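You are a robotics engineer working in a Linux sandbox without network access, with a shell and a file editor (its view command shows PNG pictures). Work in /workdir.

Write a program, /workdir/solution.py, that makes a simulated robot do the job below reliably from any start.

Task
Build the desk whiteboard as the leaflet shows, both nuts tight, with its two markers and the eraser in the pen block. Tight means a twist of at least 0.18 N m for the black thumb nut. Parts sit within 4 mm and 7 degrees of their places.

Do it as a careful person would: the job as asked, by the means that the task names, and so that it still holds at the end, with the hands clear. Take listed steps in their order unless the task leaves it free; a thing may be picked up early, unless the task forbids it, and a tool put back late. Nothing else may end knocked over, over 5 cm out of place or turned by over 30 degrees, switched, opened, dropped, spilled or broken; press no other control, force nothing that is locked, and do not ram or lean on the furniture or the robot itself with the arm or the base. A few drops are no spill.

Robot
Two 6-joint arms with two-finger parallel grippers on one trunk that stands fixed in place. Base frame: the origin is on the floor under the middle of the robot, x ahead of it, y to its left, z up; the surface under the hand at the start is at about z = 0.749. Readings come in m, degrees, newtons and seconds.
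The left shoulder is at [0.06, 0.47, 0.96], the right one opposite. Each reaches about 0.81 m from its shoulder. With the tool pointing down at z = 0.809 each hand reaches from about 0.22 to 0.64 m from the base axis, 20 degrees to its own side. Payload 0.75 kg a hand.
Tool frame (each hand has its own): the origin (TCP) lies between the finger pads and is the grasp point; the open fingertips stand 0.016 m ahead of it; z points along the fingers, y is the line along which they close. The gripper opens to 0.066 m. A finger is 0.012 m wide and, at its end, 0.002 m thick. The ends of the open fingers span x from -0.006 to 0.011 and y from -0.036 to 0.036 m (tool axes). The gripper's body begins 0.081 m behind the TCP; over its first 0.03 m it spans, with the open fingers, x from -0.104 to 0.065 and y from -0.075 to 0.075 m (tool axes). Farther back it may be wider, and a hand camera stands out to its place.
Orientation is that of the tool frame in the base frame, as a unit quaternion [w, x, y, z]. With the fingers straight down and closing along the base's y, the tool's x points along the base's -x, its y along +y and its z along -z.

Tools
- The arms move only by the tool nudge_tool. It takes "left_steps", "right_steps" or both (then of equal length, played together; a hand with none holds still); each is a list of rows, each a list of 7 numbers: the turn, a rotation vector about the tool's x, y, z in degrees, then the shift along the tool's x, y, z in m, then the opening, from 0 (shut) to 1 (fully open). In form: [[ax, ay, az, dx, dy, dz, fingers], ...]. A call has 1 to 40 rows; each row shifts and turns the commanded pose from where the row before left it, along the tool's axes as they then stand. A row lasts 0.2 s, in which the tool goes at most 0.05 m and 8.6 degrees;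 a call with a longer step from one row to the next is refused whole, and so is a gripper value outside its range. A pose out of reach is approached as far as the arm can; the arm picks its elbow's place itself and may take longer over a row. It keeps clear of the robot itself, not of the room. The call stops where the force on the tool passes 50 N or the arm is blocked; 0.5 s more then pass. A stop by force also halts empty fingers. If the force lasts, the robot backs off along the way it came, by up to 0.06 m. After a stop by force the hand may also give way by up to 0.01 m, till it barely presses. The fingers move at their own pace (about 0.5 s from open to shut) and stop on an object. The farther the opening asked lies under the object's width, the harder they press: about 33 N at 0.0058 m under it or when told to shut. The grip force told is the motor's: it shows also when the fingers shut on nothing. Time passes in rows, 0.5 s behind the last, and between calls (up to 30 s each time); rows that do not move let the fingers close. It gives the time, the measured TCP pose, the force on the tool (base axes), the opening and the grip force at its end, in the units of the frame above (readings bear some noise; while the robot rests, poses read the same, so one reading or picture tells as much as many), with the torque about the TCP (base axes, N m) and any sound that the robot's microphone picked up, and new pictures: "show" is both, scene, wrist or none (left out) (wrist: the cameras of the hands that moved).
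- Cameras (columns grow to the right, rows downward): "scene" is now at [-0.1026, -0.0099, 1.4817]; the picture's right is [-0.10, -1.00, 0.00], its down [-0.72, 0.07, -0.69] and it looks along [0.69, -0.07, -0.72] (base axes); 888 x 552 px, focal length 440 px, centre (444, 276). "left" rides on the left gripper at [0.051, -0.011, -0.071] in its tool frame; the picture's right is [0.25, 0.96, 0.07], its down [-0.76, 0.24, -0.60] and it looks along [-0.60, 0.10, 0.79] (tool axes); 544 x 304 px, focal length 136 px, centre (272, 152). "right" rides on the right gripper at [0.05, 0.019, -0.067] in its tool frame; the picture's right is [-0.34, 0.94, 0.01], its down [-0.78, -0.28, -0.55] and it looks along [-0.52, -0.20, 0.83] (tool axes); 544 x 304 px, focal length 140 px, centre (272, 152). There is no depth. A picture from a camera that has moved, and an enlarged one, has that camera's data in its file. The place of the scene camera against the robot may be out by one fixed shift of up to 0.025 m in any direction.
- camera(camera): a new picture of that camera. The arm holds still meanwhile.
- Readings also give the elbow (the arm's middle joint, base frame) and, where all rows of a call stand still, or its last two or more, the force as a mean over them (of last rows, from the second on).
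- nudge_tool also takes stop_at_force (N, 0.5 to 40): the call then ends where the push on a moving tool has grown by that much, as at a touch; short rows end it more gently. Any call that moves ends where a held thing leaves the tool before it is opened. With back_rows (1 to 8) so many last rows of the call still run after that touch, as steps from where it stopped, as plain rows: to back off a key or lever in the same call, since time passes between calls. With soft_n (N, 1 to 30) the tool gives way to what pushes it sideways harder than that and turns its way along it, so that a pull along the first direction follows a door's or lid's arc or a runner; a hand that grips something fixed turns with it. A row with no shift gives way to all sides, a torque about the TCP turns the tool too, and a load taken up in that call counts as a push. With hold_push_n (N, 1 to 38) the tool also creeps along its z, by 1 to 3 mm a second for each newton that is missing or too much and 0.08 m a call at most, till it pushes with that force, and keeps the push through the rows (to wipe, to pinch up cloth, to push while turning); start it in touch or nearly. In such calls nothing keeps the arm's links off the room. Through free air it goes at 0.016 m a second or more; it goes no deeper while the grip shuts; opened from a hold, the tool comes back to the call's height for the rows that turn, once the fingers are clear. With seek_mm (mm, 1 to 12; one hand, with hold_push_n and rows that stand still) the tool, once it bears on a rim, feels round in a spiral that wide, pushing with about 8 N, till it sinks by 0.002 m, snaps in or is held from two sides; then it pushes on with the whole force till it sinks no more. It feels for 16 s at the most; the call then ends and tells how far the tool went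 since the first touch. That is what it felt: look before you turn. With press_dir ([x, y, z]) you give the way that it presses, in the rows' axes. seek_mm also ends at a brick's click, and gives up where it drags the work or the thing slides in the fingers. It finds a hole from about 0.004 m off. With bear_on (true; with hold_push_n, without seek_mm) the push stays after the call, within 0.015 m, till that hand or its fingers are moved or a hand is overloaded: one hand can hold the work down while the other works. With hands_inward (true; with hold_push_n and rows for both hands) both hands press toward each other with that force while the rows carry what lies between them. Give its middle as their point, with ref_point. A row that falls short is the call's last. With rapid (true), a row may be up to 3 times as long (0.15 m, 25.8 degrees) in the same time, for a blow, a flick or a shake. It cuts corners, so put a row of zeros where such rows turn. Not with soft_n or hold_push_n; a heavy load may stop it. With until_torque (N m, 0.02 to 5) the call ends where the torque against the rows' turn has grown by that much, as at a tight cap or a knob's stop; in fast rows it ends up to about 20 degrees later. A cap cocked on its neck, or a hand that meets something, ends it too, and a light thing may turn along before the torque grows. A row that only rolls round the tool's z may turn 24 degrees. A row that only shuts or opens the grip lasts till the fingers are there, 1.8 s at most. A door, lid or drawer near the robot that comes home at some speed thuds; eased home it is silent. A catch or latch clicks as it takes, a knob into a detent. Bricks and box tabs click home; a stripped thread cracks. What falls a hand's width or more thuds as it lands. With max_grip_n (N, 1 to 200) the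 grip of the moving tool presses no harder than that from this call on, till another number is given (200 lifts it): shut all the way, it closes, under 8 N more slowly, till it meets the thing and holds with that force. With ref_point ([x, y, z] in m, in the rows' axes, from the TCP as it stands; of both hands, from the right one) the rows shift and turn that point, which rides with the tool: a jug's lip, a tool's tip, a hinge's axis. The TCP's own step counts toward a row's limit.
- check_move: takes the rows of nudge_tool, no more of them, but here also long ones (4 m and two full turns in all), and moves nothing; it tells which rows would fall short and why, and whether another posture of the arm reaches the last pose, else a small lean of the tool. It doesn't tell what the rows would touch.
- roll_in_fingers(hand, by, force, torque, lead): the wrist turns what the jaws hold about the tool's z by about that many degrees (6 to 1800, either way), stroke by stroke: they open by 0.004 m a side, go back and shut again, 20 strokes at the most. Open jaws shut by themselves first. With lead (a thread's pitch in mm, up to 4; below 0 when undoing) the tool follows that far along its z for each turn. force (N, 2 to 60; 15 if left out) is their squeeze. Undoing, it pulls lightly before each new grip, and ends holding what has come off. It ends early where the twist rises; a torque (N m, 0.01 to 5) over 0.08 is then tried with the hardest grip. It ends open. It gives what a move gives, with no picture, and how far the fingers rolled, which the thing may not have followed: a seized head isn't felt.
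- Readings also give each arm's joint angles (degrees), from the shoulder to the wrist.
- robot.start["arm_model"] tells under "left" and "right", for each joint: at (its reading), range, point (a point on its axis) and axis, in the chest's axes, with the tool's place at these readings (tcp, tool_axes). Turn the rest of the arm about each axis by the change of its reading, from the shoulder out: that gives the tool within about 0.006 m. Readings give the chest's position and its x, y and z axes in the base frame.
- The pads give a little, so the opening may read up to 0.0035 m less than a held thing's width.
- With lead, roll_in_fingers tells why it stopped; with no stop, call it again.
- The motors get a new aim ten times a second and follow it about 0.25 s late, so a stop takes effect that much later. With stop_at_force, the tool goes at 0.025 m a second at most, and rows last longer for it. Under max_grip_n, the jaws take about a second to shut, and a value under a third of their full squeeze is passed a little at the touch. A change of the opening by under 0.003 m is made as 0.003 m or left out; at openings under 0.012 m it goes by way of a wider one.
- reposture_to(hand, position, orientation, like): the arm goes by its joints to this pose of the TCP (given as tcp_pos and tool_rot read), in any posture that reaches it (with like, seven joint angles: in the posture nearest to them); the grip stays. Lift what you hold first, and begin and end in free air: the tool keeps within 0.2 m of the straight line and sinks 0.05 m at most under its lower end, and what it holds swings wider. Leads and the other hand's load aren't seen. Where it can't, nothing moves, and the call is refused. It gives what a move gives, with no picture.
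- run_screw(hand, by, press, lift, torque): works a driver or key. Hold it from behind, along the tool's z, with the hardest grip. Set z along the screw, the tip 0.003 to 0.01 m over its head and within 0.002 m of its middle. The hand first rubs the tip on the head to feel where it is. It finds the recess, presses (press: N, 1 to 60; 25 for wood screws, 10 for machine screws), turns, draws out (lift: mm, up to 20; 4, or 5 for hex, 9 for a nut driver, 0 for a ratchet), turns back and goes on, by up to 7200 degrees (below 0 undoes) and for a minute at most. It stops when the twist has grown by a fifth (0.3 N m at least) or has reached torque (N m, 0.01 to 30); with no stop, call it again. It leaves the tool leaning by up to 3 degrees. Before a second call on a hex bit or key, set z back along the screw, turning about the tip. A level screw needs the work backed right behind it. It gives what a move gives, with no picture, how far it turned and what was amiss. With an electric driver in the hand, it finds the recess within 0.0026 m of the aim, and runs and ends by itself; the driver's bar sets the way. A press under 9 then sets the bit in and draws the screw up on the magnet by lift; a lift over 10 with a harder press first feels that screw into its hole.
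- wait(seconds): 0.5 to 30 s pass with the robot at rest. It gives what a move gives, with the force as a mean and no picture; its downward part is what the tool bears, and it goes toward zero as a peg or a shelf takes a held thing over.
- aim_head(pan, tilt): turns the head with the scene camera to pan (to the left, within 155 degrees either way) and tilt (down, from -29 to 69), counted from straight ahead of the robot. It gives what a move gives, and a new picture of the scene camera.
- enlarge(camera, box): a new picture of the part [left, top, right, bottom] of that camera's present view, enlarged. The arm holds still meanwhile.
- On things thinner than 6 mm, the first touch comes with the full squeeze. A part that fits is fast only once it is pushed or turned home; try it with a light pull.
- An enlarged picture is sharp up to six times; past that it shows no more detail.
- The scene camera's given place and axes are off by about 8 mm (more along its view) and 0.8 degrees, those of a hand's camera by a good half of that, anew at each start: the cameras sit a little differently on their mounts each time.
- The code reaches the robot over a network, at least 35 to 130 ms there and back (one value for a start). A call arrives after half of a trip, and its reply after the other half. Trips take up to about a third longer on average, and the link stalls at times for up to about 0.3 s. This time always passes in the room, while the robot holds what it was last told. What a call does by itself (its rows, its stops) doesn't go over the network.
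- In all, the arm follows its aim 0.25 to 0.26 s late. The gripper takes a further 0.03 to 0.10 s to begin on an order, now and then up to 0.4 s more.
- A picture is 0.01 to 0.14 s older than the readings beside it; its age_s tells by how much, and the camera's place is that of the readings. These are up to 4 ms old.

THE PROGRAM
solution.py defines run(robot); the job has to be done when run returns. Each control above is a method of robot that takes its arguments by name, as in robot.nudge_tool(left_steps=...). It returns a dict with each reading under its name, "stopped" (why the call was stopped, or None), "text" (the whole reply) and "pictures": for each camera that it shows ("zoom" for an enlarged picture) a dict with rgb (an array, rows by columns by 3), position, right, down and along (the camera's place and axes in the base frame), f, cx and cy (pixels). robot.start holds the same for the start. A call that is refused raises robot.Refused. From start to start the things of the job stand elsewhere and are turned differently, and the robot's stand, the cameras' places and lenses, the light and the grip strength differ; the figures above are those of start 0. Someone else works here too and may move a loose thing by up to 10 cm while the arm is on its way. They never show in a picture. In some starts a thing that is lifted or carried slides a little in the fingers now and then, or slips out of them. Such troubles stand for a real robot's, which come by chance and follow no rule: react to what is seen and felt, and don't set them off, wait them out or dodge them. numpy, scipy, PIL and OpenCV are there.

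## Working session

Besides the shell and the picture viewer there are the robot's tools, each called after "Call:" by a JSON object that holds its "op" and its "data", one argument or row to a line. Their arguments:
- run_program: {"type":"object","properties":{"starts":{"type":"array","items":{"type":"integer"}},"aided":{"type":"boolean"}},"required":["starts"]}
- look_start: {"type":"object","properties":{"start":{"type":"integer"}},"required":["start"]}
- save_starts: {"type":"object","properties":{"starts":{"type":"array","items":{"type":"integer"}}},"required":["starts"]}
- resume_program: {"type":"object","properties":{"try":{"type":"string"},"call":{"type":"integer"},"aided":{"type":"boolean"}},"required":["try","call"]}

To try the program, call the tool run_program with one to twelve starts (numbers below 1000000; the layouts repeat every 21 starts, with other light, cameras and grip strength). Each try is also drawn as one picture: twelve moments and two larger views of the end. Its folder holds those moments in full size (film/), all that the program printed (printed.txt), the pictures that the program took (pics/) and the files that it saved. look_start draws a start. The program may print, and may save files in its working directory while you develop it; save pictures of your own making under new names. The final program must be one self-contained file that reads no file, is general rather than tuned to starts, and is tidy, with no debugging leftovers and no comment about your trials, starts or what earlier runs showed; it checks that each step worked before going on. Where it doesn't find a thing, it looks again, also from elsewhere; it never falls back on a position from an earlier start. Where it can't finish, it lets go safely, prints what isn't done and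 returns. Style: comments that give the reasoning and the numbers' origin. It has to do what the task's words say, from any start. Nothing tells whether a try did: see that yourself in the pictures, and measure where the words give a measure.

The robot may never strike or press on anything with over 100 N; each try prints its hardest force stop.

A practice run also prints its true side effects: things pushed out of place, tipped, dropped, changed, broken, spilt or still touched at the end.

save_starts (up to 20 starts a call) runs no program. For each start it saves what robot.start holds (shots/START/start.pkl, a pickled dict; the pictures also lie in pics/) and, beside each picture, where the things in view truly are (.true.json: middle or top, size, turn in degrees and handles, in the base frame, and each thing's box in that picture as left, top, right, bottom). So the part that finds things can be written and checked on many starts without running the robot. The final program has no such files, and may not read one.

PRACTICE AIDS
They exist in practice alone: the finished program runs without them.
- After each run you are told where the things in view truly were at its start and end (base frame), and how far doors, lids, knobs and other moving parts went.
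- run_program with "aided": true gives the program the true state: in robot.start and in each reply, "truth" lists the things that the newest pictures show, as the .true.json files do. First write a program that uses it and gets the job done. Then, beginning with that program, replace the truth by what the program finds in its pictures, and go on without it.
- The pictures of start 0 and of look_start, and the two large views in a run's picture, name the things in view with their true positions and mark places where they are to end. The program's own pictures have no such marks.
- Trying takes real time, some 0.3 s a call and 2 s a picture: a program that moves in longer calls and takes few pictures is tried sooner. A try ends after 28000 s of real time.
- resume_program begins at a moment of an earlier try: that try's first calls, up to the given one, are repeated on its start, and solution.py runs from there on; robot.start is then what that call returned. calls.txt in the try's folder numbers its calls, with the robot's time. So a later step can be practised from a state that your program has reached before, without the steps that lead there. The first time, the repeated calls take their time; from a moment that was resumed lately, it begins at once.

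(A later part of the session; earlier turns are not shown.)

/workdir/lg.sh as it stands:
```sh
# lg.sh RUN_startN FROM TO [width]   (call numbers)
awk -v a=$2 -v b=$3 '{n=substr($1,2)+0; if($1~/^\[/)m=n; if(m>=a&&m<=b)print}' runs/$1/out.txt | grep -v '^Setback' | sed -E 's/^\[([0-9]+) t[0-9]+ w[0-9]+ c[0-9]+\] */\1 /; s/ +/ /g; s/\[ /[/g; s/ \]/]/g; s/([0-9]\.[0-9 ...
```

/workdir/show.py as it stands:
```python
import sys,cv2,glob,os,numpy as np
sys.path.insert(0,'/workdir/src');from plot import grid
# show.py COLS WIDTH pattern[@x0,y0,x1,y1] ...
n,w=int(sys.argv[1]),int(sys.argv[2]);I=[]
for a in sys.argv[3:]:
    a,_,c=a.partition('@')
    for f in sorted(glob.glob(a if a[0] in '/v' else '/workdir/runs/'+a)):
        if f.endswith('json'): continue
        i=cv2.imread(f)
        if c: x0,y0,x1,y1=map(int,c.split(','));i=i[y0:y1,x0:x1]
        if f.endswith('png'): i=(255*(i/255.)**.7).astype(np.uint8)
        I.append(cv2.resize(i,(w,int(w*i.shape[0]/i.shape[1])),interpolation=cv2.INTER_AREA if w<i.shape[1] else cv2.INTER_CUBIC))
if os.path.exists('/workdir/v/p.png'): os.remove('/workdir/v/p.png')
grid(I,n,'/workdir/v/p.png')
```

View /workdir/v/p.png

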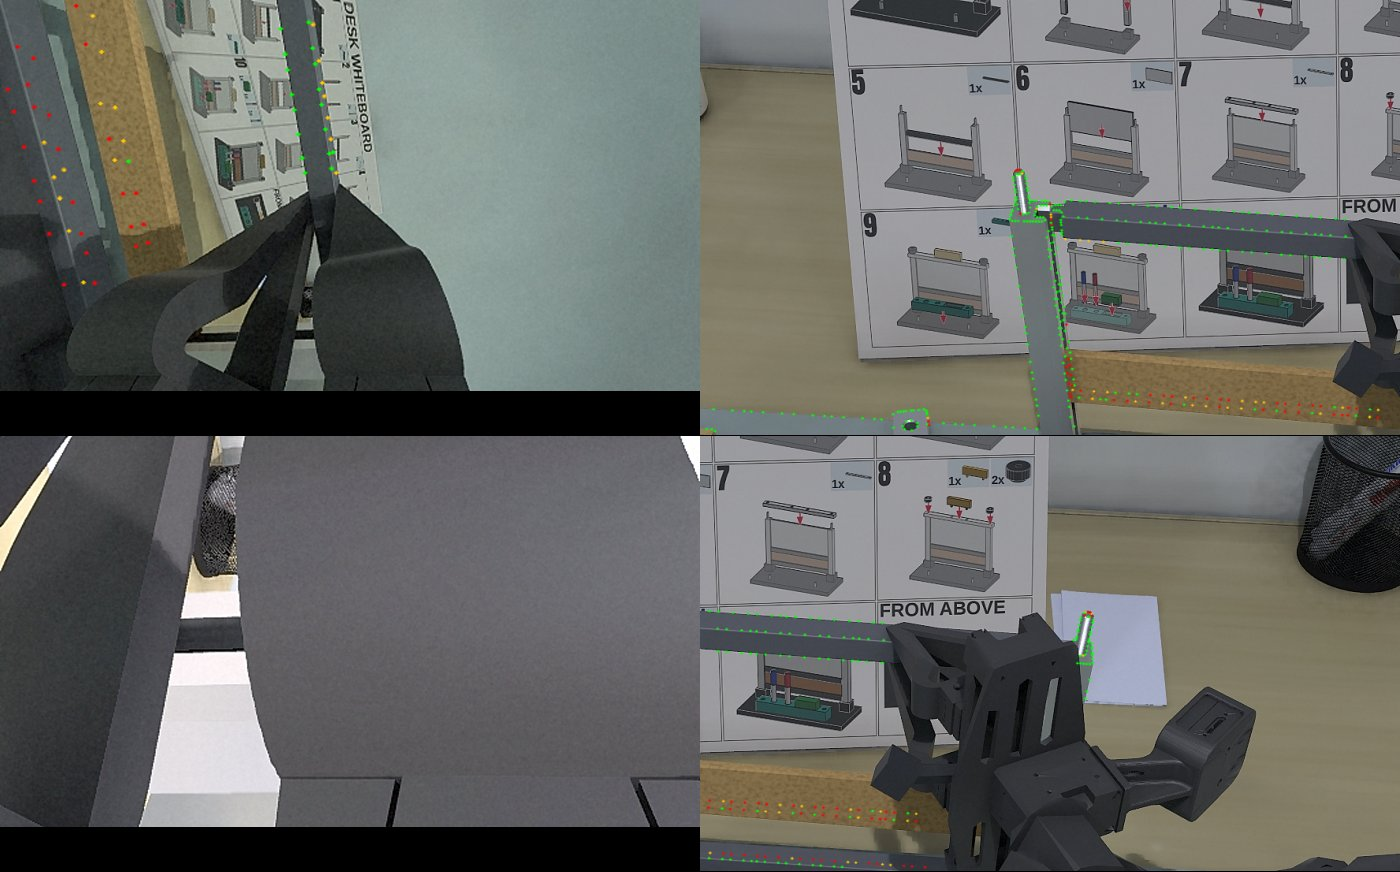

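```bash
cd /workdir && python3 show.py 1 1300 '029_start110/fit/0467*@0,0,1400,436' '029_start110/fit/0569*@0,0,1400,436'; sh lg.sh 029_start110 411 467 200 | grep -v 'usual\|mates\|crept'
```

```text
411 foot [-0.0 -0.0 0.0] [-0.3 -0.6 -0.2] 0.7 197
411 build left 3.6 end [24. 0.2] [-52. 40. 79. 126. 43. -45.]
424 fit survey hover sup 0.8 451 cork 0.8 261 post 0.8 90 post 0.8 181 trim[-1.2 1.5 -1.4 -0.3 -0.3 0.1]
424 slid [0.7 -0.6 -0.5 -1.9 -0.2 0.5] least 0.81
425 near err [-0.6 -0.5 0.7 -0.2 -0. -0.0] F [1. -1. 5.] gap 33.3 h 178.4 keys [-0.4 -2.4 -13.7 -0.6 -2.0 0.0]
430 fit survey near sup 0.8 484 cork 0.8 256 post 0.8 105 post 0.8 202 trim[-1.6 1.3 -1.0 -0.2 -0.4 0.0]
430 slid [0.5 0.4 1.0 -3.2 0.2 0.9] least 0.74
431 arrive [0.6 1.9 0.1 -0.1 0.0 0.2] bias [0.0 -0.0 0. -0.0 -0.0 -0.1]
432 arrive [-1.1 -1.6 -4.0 0.2 -0.0 0.1] bias [-0.0 0.1 -0.0 -0.0 0.1 -0.1]
433 arrive [-1.1 -1.5 2.3 0.0 0.0 0.0] bias [-0.1 0.1 -0.1 -0.3 0.1 0.2]
434 arrive [-0.1 0.4 -1.2 0.0 0.0 0.0] bias [-0.1 0.1 -0.1 -0.3 0.1 0.1]
434 entry err [-0.1 0.4 -1.2 0.0 0.0 0.0] F [0. 2. 3.] gap 33.3 h 168.9 keys [-0.2 -1.3 -12.7 0.0 -0.9 0.]
435 to 144 err [1.4 1.7 -1.8 -0.0 0.1 -0.1] F [-9. 12. 3.] gap 33.3 h 142.0 keys [1.5 1.8 -0.2 1. 1.8 0.]
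445 fit survey inside sup 0.8 532 cork 0.8 255 post 0.8 102 post 0.7 243 trim[-2.0 1.1 -0.6 -0.3 -0.6 -0.0]
445 slid [0. -0. -0.2 0.0 0. -0.0] least 0.75
445 inside? err [1.0 1.2 -2. 0.0 0.2 -0.1] F [-9. 12. 3.] gap 33.3 h 142.2 keys [2.1 1.1 0.0 0.8 1.1 0.0]
446 to 124 err [2.1 1.6 7.7 0.1 -0.9 -0.1] F [-6. 9. 10.] gap 33.3 h 132.0 keys [2.7 1.7 0.0 2.0 1.8 -0.8]
448 wiggle err [3.0 2.1 4.3 0.6 -0.6 0.0] F [-2. 3. 5.] gap 33.3 h 129.3 keys [3.1 2.5 0.0 3.2 2.5 -2.8]
450 wiggle err [1.3 2.4 1.6 0.0 -0.3 -0.2] F [12. -14. -8.] gap 33.3 h 125.5 keys [1.6 2.4 0.0 0.6 2.4 -0.1]
451 to 104 err [1.2 2.5 3.2 2.6 -1.1 -0.2] F [-7. 9. 8.] gap 33.3 h 111.8 keys [1.8 3.3 0.0 0.9 3.5 -11.0]
452 to 84 err [1.9 1.6 -0.2 -0. -0.0 0.0] F [-7. 9. 6.] gap 34.2 h 83.5 keys [1.7 1.7 0.0 1.9 1.7 0.0]
453 to 64 err [1.3 0.3 2.5 0.8 -0.7 -0.5] F [-8. 9. 6.] gap 34.7 h 67.9 keys [2.4 0.6 0.0 0.4 0.6 -3.6]
454 to 44 err [0.8 0.5 2.1 0.5 -0.5 -0.3] F [-8. 11. 5.] gap 34.2 h 46.9 keys [1.5 0.7 0.0 0.1 0.7 -2.2]
455 to 24 err [1.2 0.2 2.4 -0.1 -0.3 -0.0] F [-9. 10. 7.] gap 32.8 h 26.7 keys [1.5 0.2 -0.4 1.2 0.2 0.]
456 open err [1.4 0.6 0.4 -0.0 -0.0 -0.1] F [-8. 9. 5.] gap 41.7
459 foot [-0.4 0.0 -0.0] [-0.7 -0.5 -0.2] 0.8 374
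467 fit survey seated sup 0.6 1810 cork 0.4 242 post 0.6 353 post 0.5 378
467 seated [-0.8 0.4 -3.6 0.6 -0.5 -0.2] h -2.3 sup 0 least 0.46
467 ===== upper rail
```

View /workdir/v/p.png

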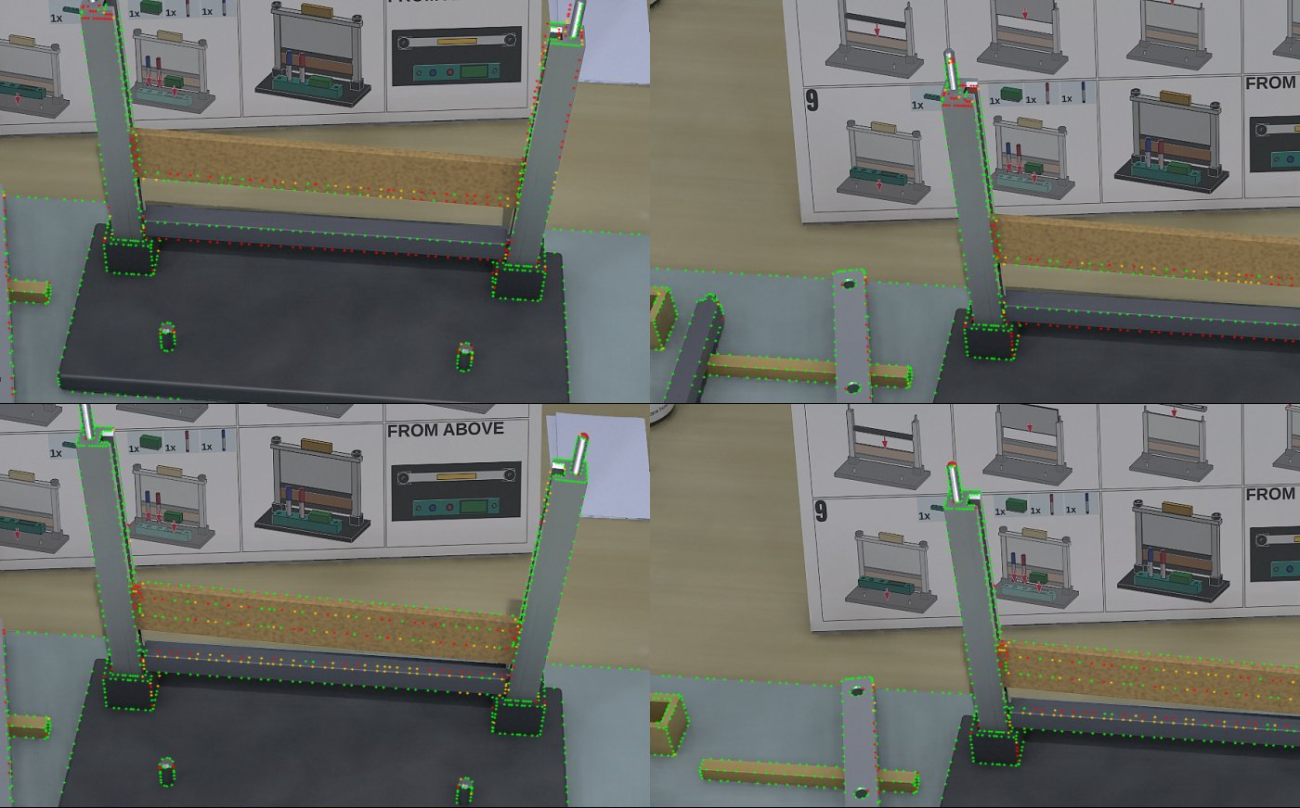

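```bash
cd /workdir && cat src/b_fitting.py src/c_kit.py
```

```text
# ----------------------------------------------------------------------------
# Fitting shapes to pictures. The read poses of hands and cameras are off by
# millimetres and degrees, so all that has to be exact is measured by laying
# the parts' edges on the edges in (enlarged) pictures.
# ----------------------------------------------------------------------------
RANDOM = np.random.default_rng(0)
STRAY = 0.4        # the odds that an edge piece does not show, against those of a perfect match


def camera_pose(data):
    u, _, v = np.linalg.svd(np.column_stack([data["right"], data["down"], data["along"]]))
    return pose(1000 * np.array(data["position"]), u @ v)


class Lens:
    def __init__(self, data, camera):
        self.camera = camera
        self.f = data["f"]
        self.centre = np.array([data["cx"], data["cy"]]) - 0.5     # pixel middles lie at halves
        self.size = np.array(data["rgb"].shape[1::-1])

    def project(self, points):
        q = apply(inverse(self.camera.T), points)
        return self.centre + self.f * q[..., :2] / np.maximum(q[..., 2:], 1e-3), q[..., 2]

    def shows(self, points, border=0):
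        uv, depth = self.project(points)
        return (depth > 10) & (uv > border).all(-1) & (uv < self.size - 1 - border).all(-1)

    def rays(self, uv):
        q = (np.asarray(uv, float) - self.centre) / self.f
        return np.concatenate([q, np.ones_like(q[..., :1])], -1) @ self.camera.T[:3, :3].T

    def on_level(self, uv, z):
        eye, ray = self.camera.T[:3, 3], self.rays(uv)
        return eye + ray * (z - eye[2]) / np.minimum(ray[..., 2:], -1e-3)


class Camera(Body):
    def __init__(self, name, data, T, parent):
        super().__init__(name, None, T, parent)
        self.lens = Lens(data, self)
        self.cast = np.array([-0.12, -0.04, 4.75])      # the framing board's tones in it; measured when it shows


class Picture(Lens):
    def __init__(self, data, camera):
        super().__init__(data, camera)
        self.rgb = np.ascontiguousarray(data["rgb"], np.float32)
        self.smooth = cv2.GaussianBlur(self.rgb, (0, 0), 0.7)
        # Most of a picture is plain, so the median slope measures its grain.
        slope = np.linalg.norm(self.smooth[::3, 2:] - self.smooth[::3, :-2], axis=2)
        self.grain = float(np.median(slope)) + 0.5

    def sample(self, uv, image=None):
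        flat = np.asarray(uv, np.float32).reshape(-1, uv.shape[-2], 2)
        out = cv2.remap(self.smooth if image is None else image, flat, None, cv2.INTER_LINEAR,
                        borderMode=cv2.BORDER_REPLICATE)
        return out.reshape(uv.shape[:-1] + out.shape[2:])


def unhidden(eye, points, bodies):
    clear = np.ones(len(points), bool)
    for body in bodies:
        back = inverse(body.T)
        left = np.flatnonzero(clear)
        clear[left] = ~body.shape.hides(apply(back, eye), apply(back, points[left]), body.margin)
    return clear


def edge_pieces(picture, body, others, spacing=9.0):
    """The pieces of a body's edges that a picture should show: point, direction, half length, weight."""
    T, eye = body.T, picture.camera.T[:3, 3]
    P = body.shape.pieces
    view = P[:, :3] - apply(inverse(T), eye)
    far = np.linalg.norm(view, axis=1)
    across = np.cross(P[:, 3:6], view / far[:, None])
    slant = np.linalg.norm(across, axis=1)
    # Long edges are thinned more: the short ones alone fix a part along its length.
    keep = P[:, 15] < Shape.PIECE * slant * picture.f / far / (spacing * np.clip(P[:, 14] / 25, 0.4, 1.6))
    # A rounded edge shows where the line of sight grazes it, between its two faces.
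    out = unit(across) * P[:, 7:8]
    keep &= ((out * P[:, 8:11]).sum(1) >= 0) & ((out * P[:, 11:14]).sum(1) >= 0) & (slant > 0.12)
    points = apply(T, P[:, :3] + out)
    keep &= picture.shows(points, 4)
    chosen = np.flatnonzero(keep)
    chosen = chosen[unhidden(eye, points[chosen], [body] + [b for b in others if b is not body])]
    P = P[chosen]
    return points[chosen], P[:, 3:6] @ T[:3, :3].T, P[:, 6], 1 / np.sqrt(1 + P[:, 14] / 60)


class Probes:
    """For each edge piece in a picture: the picture's edges that lie across from it."""

    CANDIDATES = 7

    def __init__(self, picture, body, others, free, spacing):
        self.picture, self.body = picture, body
        self.points, self.along, half, self.weight = edge_pieces(picture, body, others, spacing)
        C = picture.camera.T
        self.uv, depth = picture.project(self.points)
        ahead = picture.project(self.points + 0.1 * self.along)[0] - self.uv
        self.half = np.minimum(half * np.linalg.norm(ahead, axis=1) / 0.1, 7.0)
        self.tangent = unit(ahead)
        self.normal = self.tangent @ np.array([[0.0, 1.0], [-1.0, 0.0]])
        tilt = ((self.uv - picture.centre) * self.normal).sum(1) / picture.f
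        pull = (np.column_stack([self.normal, -tilt]) * (picture.f / depth)[:, None]) @ C[:3, :3].T
        self.facing = unit(pull) @ body.T[:3, :3]
        self.jacobian = np.zeros((len(pull), 6 * len(free)))
        for k, node in enumerate(free):
            sign = (node in body.chain()) - (node in picture.camera.chain())
            lever = self.points - node.T[:3, 3]
            self.jacobian[:, 6 * k:6 * k + 6] = sign * np.hstack([pull, np.cross(lever, pull)])

    def search(self, reach):
        reach = int(min(max(reach, 4), 70)) + 4
        steps = np.arange(-reach - 1, reach + 2.0)
        taps = np.linspace(-1, 1, 7)[:, None, None] * (self.half[:, None] * self.tangent)
        uv = (self.uv + taps)[:, :, None] + steps[:, None] * self.normal[:, None]
        profile = self.picture.sample(uv).mean(0)
        slope = np.linalg.norm(profile[:, 2:] - profile[:, :-2], axis=2)
        before, here, after = slope[:, 2:-4], slope[:, 3:-3], slope[:, 4:-2]
        # Edges of things are sharp and shadows soft: only what stands out of its surroundings counts.
        sharp = (here - 0.8 * np.minimum(slope[:, :-6], slope[:, 6:])) / self.picture.grain
        sharp = np.where((here > before) & (here >= after), sharp, 0) ** 2
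        trust = sharp / (sharp + 2.5 * (4 / (1 + self.half))[:, None])
        offset = steps[4:-4] + 0.5 * (before - after) / np.minimum(before + after - 2 * here, -1e-6)
        best = np.argsort(-trust * np.exp(-0.7 * (steps[4:-4] / reach) ** 2), axis=1)[:, :self.CANDIDATES]
        self.offsets = np.clip(np.take_along_axis(offset, best, 1), -reach, reach)
        self.trust = np.take_along_axis(trust, best, 1)

    def crowding(self):
        """How many of the body's edges fall together in the picture at each piece."""
        apart = self.uv[:, None] - self.uv
        along, across = (np.einsum("nmi,ni->nm", apart, axis) for axis in (self.tangent, self.normal))
        near = np.exp(-np.minimum((along / 14) ** 2 + (across / 1.8) ** 2, 30)) * (self.tangent @ self.tangent.T) ** 8
        own = np.linalg.norm(np.cross(self.points[:, None] - self.points, self.along[:, None]), axis=2) < 0.7
        return near.sum(1) / (near * own).sum(1)

    def agreement(self, blur=0.9):
        return (self.trust * np.exp(-0.5 * (self.offsets / blur) ** 2)).max(1)


def best_twists(probes, mean, cov, tries):
    """The twists that lay most edge pieces on edges: annealed soft matching from several guesses."""
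    J, weight, offsets, trust = (np.concatenate([getattr(p, name) for p in probes]).astype(np.float32)
                                 for name in ("jacobian", "weight", "offsets", "trust"))
    information, root = np.linalg.inv(cov), np.linalg.cholesky(cov)
    wander = np.sqrt(((J @ cov) * J).sum(1)).astype(np.float32)
    fine = np.full(len(J), 0.8, np.float32)

    def matches(moves, blur):
        return trust.T * np.exp(-0.5 * np.minimum(((offsets.T - moves[:, None]) / blur) ** 2, 40))

    def settled(x, blurs):
        for blur in blurs:
            like = matches(x.astype(np.float32) @ J.T, blur)
            total = like.sum(1) + 1e-9
            aim = (like * offsets.T).sum(1) / total
            grip = (weight * total / (total + STRAY) / blur ** 2).astype(float)
            H = (J.T * grip[:, None, :]) @ J + information
            x = np.linalg.solve(H, ((grip * aim) @ J + information @ mean)[..., None])[..., 0]
        score = np.log1p(matches(x.astype(np.float32) @ J.T, fine).max(1) / STRAY) @ weight
        score = score - 0.5 * (((x - mean) @ information) * (x - mean)).sum(1)
        return score.max(), x[score.argmax()], H[score.argmax()]

    def most_promising(guesses, blur, count):
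        table = np.log1p(matches(np.arange(-80, 81, dtype=np.float32)[:, None], blur).max(1) / STRAY)
        few = np.arange(0, len(J), 1 + len(J) // 700)
        cells = np.clip(np.rint(guesses @ J[few].T).astype(int) + 80, 0, 160)
        return guesses[np.argsort(-(table[cells, few] @ weight[few]))[:count]]

    best = settled(np.zeros((1, len(mean))), [fine * k for k in (1.9, 1.25, 1)])
    for again in range(4 if tries > 1 else 0):
        guesses = mean + RANDOM.normal(size=((10 if again else 100) * tries, len(mean))) @ root.T
        if again:
            # Several bodies are seldom all guessed right at once: keep some as they are, and try the others anew.
            kept = np.repeat(RANDOM.random((len(guesses), len(mean) // 6)) < 0.5, 6, axis=1)
            guesses = np.where(kept, best[1], guesses)[~kept.all(1)]
        coarse = np.clip((0.3, 0.15, 0.08, 0.15)[again] * wander, 1.2, 9)
        blurs = [np.maximum(coarse * k, 0.9) for k in (1.3, 1, 1, 0.7, 0.7, 0.5, 0.35, 0.25, 0.15)] + [fine] * 2
        best = max(best, settled(most_promising(guesses, coarse, tries), blurs), key=lambda found: found[0])
    globals().get("SCORES", []).append(best[0])  #DEV
    return best[1], np.linalg.inv(best[2])


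class Fit:
    """Moves the bodies in priors ({body: covariance}) till the shapes of seen match the pictures."""

    def __init__(self, pictures, seen, others, priors, tries=12, rounds=3, spacing=9.0):
        self.free = list(priors)
        begin = [node.local.copy() for node in self.free]
        cov = np.zeros((6 * len(priors), 6 * len(priors)))
        for k, node in enumerate(self.free):
            cov[6 * k:6 * k + 6, 6 * k:6 * k + 6] = priors[node]
        self.cov = cov
        pairs = [(p, b) for p in pictures for b in seen
                 if not priors or set(priors) & (set(b.chain()) ^ set(p.camera.chain()))]
        for n in range(rounds + 1):
            probes = [Probes(p, b, others, self.free, spacing) for p, b in pairs]
            self.probes = [p for p in probes if len(p.uv)]
            wander = [np.sqrt(((p.jacobian @ cov) * p.jacobian).sum(1)).max() for p in self.probes]
            # While the first guess is far off, its linear picture of the matter is too: search twice.
            wide = tries > 1 and (n == 0 or n == 1 and rounds > 2 and max(wander, default=0) > 10)
            for p, w in zip(self.probes, wander):
                p.search(2.5 * w / (1 + 2 * n) if wide else 4)
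            if n == rounds or not self.probes or not self.free:
                break
            mean = np.concatenate([twist_between(node.T, (node.parent.T if node.parent else np.eye(4)) @ T)
                                   for node, T in zip(self.free, begin)])
            if wide and n:
                x, self.cov = best_twists(self.probes, 0 * mean, cov / 9, tries)
            else:
                x, self.cov = best_twists(self.probes, mean, cov, tries if wide else 1)
            for k, node in sorted(enumerate(self.free), key=lambda item: -len(item[1].chain())):
                node.T = twisted(node.T, x[6 * k:6 * k + 6])

    def support(self, body=None, camera=None):
        """The share of the edge pieces that lie on an edge, and their number."""
        probes = [p for p in self.probes if body in (None, p.body) and camera in (None, p.picture.camera)]
        if not probes:
            return 0.0, 0
        weight = np.concatenate([p.weight for p in probes])
        return float(np.concatenate([p.agreement() for p in probes]) @ weight / weight.sum()), len(weight)

    def least_support(self, body):
        """The same share along the body's weakest axis: a bar that has slid lengthwise is off at its ends alone."""
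        good, total = np.full(3, 1.5), np.full(3, 3.0)      # an axis that hardly shows counts as a half
        for p in self.probes:
            if p.body is body:
                good += (p.agreement() * p.weight) @ p.facing ** 2
                total += p.weight @ p.facing ** 2
        return float((good / total).min())

    def merit(self, body=None, chance=0.35):
        """How many more of the edge pieces lie on an edge than would by chance."""
        return float(sum((p.agreement() - chance) @ (p.weight / p.crowding())
                         for p in self.probes if body in (None, p.body)))

    def covariance(self, node):
        k = 6 * self.free.index(node)
        return self.cov[k:k + 6, k:k + 6]


# ----------------------------------------------------------------------------
# The kit, measured from enlarged pictures. All parts share one scale, a few
# percent off these figures, which is measured anew on the board. Each part's
# frame lies as in the finished whiteboard: origin in the middle of its
# underside, x away from the robot, y to the left, z up. The foot's frame, with
# z = 0 on the framing board, is the one that places are given in.
# ----------------------------------------------------------------------------
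PLATE, SOCKET_TOP, FRAME_X, POST_Y, STUD_Y = 16.0, 42.0, 35.0, 120.0, 123.0
POST_BODY, POST_LENGTH, SPAN = 195.4, 218.4, 232.4
RAIL, CORK, PANEL, BAR = 14.0, 35.0, 105.0, 12.0
PIN_X, PIN_Y, PIN_TOP = -36.0, 88.0, 34.0
BLOCK, PEG, BOARD = 28.0, 9.0, 9.0
HOLE_YS, POCKET_Y = (56.0, 16.0), -39.3
POST_TOP = PLATE + POST_BODY
SIDES = (1, -1)


def foot_shape(shape):
    shape.box(0, 0, 0, PLATE, 130, 300, 3.7)
    for side in SIDES:
        shape.box(FRAME_X, side * POST_Y, PLATE, SOCKET_TOP, 29, 29)
        shape.opening(FRAME_X, side * POST_Y, SOCKET_TOP, 21.5, 21.5)
        shape.rod(PIN_X, side * PIN_Y, PLATE, PIN_TOP - 1.6, 4)


def board_shape(shape):
    shape.box(-60, 0, -BOARD, 0, 320, 760, 1.7)
    for x in (40, -40):                                 # holders of the posts
        shape.box(x, 350, 0, 26, 31.3, 31.3)
        shape.opening(x, 350, 26, 22, 22)
    for x in (-120, -185):                              # holders of the markers
        shape.box(x, 350, 0, 28, 30, 30)
        shape.ring(x, 350, 28, 7.9)
    for x in (10, -130):                                # bearers under the rails and the bar
        shape.box(x, 240, 0, 10, 9.6, 140)
    for x, y, side in itertools.product((20, -140), (-270, -335), SIDES):
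        shape.box(x, y + side * 8.5, 0, 13.5, 24, 10)   # slots of the cork and the panel
    shape.box(-188, -170, 0, 14, 23.5, 83.5)            # holder of the sign


def post_shape(shape):
    # The groove faces -y. It is 7 wide and opens to 10.2 at the top.
    def section(half):
        return [(9, -9), (9, 9), (-9, 9), (-9, -9), (-half, -9), (-half, -3), (half, -3), (half, -9)]

    shape.outline(section(5.1), POST_BODY)
    shape.outline(section(3.5), 0)
    for x, y in section(3.5):
        shape.edge((x, y, 0), (x, y, POST_BODY - 2))
    shape.solid(0, 3, 0, POST_BODY, 18, 12)
    for side in SIDES:
        shape.solid(side * 6.25, -6, 0, POST_BODY - 1, 5.5, 6)
    shape.rod(0, STUD_Y - POST_Y, POST_BODY, POST_LENGTH - 1.2, 3, rings=(0,))
    shape.ring(0, STUD_Y - POST_Y, POST_LENGTH, 2)


def rail_shape(shape):
    # The tongues at its ends are 5.9 thick, and 4.4 at their bevelled top and bottom.
    half = [(7, 110.4), (2.2, 110.4), (2.2, SPAN / 2)]
    half += [(-x, y) for x, y in half[::-1]]
    section = half + [(-x, -y) for x, y in half]
    for z in (0, RAIL):
        shape.outline(section, z)
    for x, y in section:
        x = math.copysign(max(abs(x), 2.95), x)
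        shape.edge((x, y, 0.7), (x, y, RAIL - 0.7))
    shape.solid(0, 0, 0, RAIL, RAIL, 220.8)
    for side in SIDES:
        shape.solid(0, side * (SPAN + 220.8) / 4, 0, RAIL, 5.9, (SPAN - 220.8) / 2)


def cork_shape(shape):
    shape.box(0, 0, 0, CORK, 6, SPAN)


def panel_shape(shape):
    shape.box(0, 0, 0, PANEL, 6, SPAN)


def bar_shape(shape):
    shape.box(0, 0, 0, BAR, 20, 272)
    for y, side, z in itertools.product((30, STUD_Y), SIDES, (0, BAR)):
        shape.ring(0, side * y, z, 4.5)


def sign_shape(shape):
    shape.box(0, 0, PEG, 36, 12.3, 90.2, 1.6)
    for side in SIDES:
        shape.rod(0, side * 30, 0, PEG, 3, rings=(0,))


def nut_shape(shape):
    shape.rod(0, 0, 3, 15, 13)
    shape.rod(0, 0, 0, 3, 8, rings=(0,))
    for z in (0, 15):
        shape.ring(0, 0, z, 3.25)


def block_shape(shape):
    shape.box(0, 0, 0, BLOCK, 36, 200)
    for side, z in itertools.product(SIDES, (0, BLOCK)):
        shape.ring(0, side * PIN_Y, z, 4.7)
    for y in HOLE_YS:
        shape.ring(0, y, BLOCK, 7.1)
    shape.opening(0, POCKET_Y, BLOCK, 30.4, 63)


def marker_shape(shape):
    shape.rod(0, 0, 0, 68, 6.45, rings=(0,))
    shape.rod(0, 0, 68, 112, 6.9)


def eraser_shape(shape):
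    shape.box(0, 0, 7, 32, 25.6, 59.6, 1.9)
    shape.box(0, 0, 0, 7, 25.4, 58.6)


def made(recipe, scale):
    shape = Shape(scale)
    recipe(shape)
    return shape.done()


class Part(Body):
    def __init__(self, name, recipe, scale, parent=None):
        super().__init__(name, made(recipe, scale), None, parent)
        self.recipe, self.found = recipe, False
        self.sways = False      # it leans or has play, and so is no landmark
        self.bad_grips = []     # tool poses at which the fingers did not get it
        self.mirages = []       # where the scene camera seemed to show it, and a close look did not
        self.haunts = []        # where it was lost from sight: the arms keep clear till it is surely elsewhere

    def lose(self):
        self.found = False
        self.haunts.append(self.T)


# The loose parts, the easiest to find first: what is known can't be taken for anything else.
KIT = [("block", block_shape), ("blue marker", marker_shape), ("red marker", marker_shape), ("cork", cork_shape),
       ("panel", panel_shape), ("eraser", eraser_shape), ("sign", sign_shape), ("bar", bar_shape),
       ("rail", rail_shape), ("rail", rail_shape), ("post", post_shape), ("post", post_shape),
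       ("nut", nut_shape), ("nut", nut_shape)]
```

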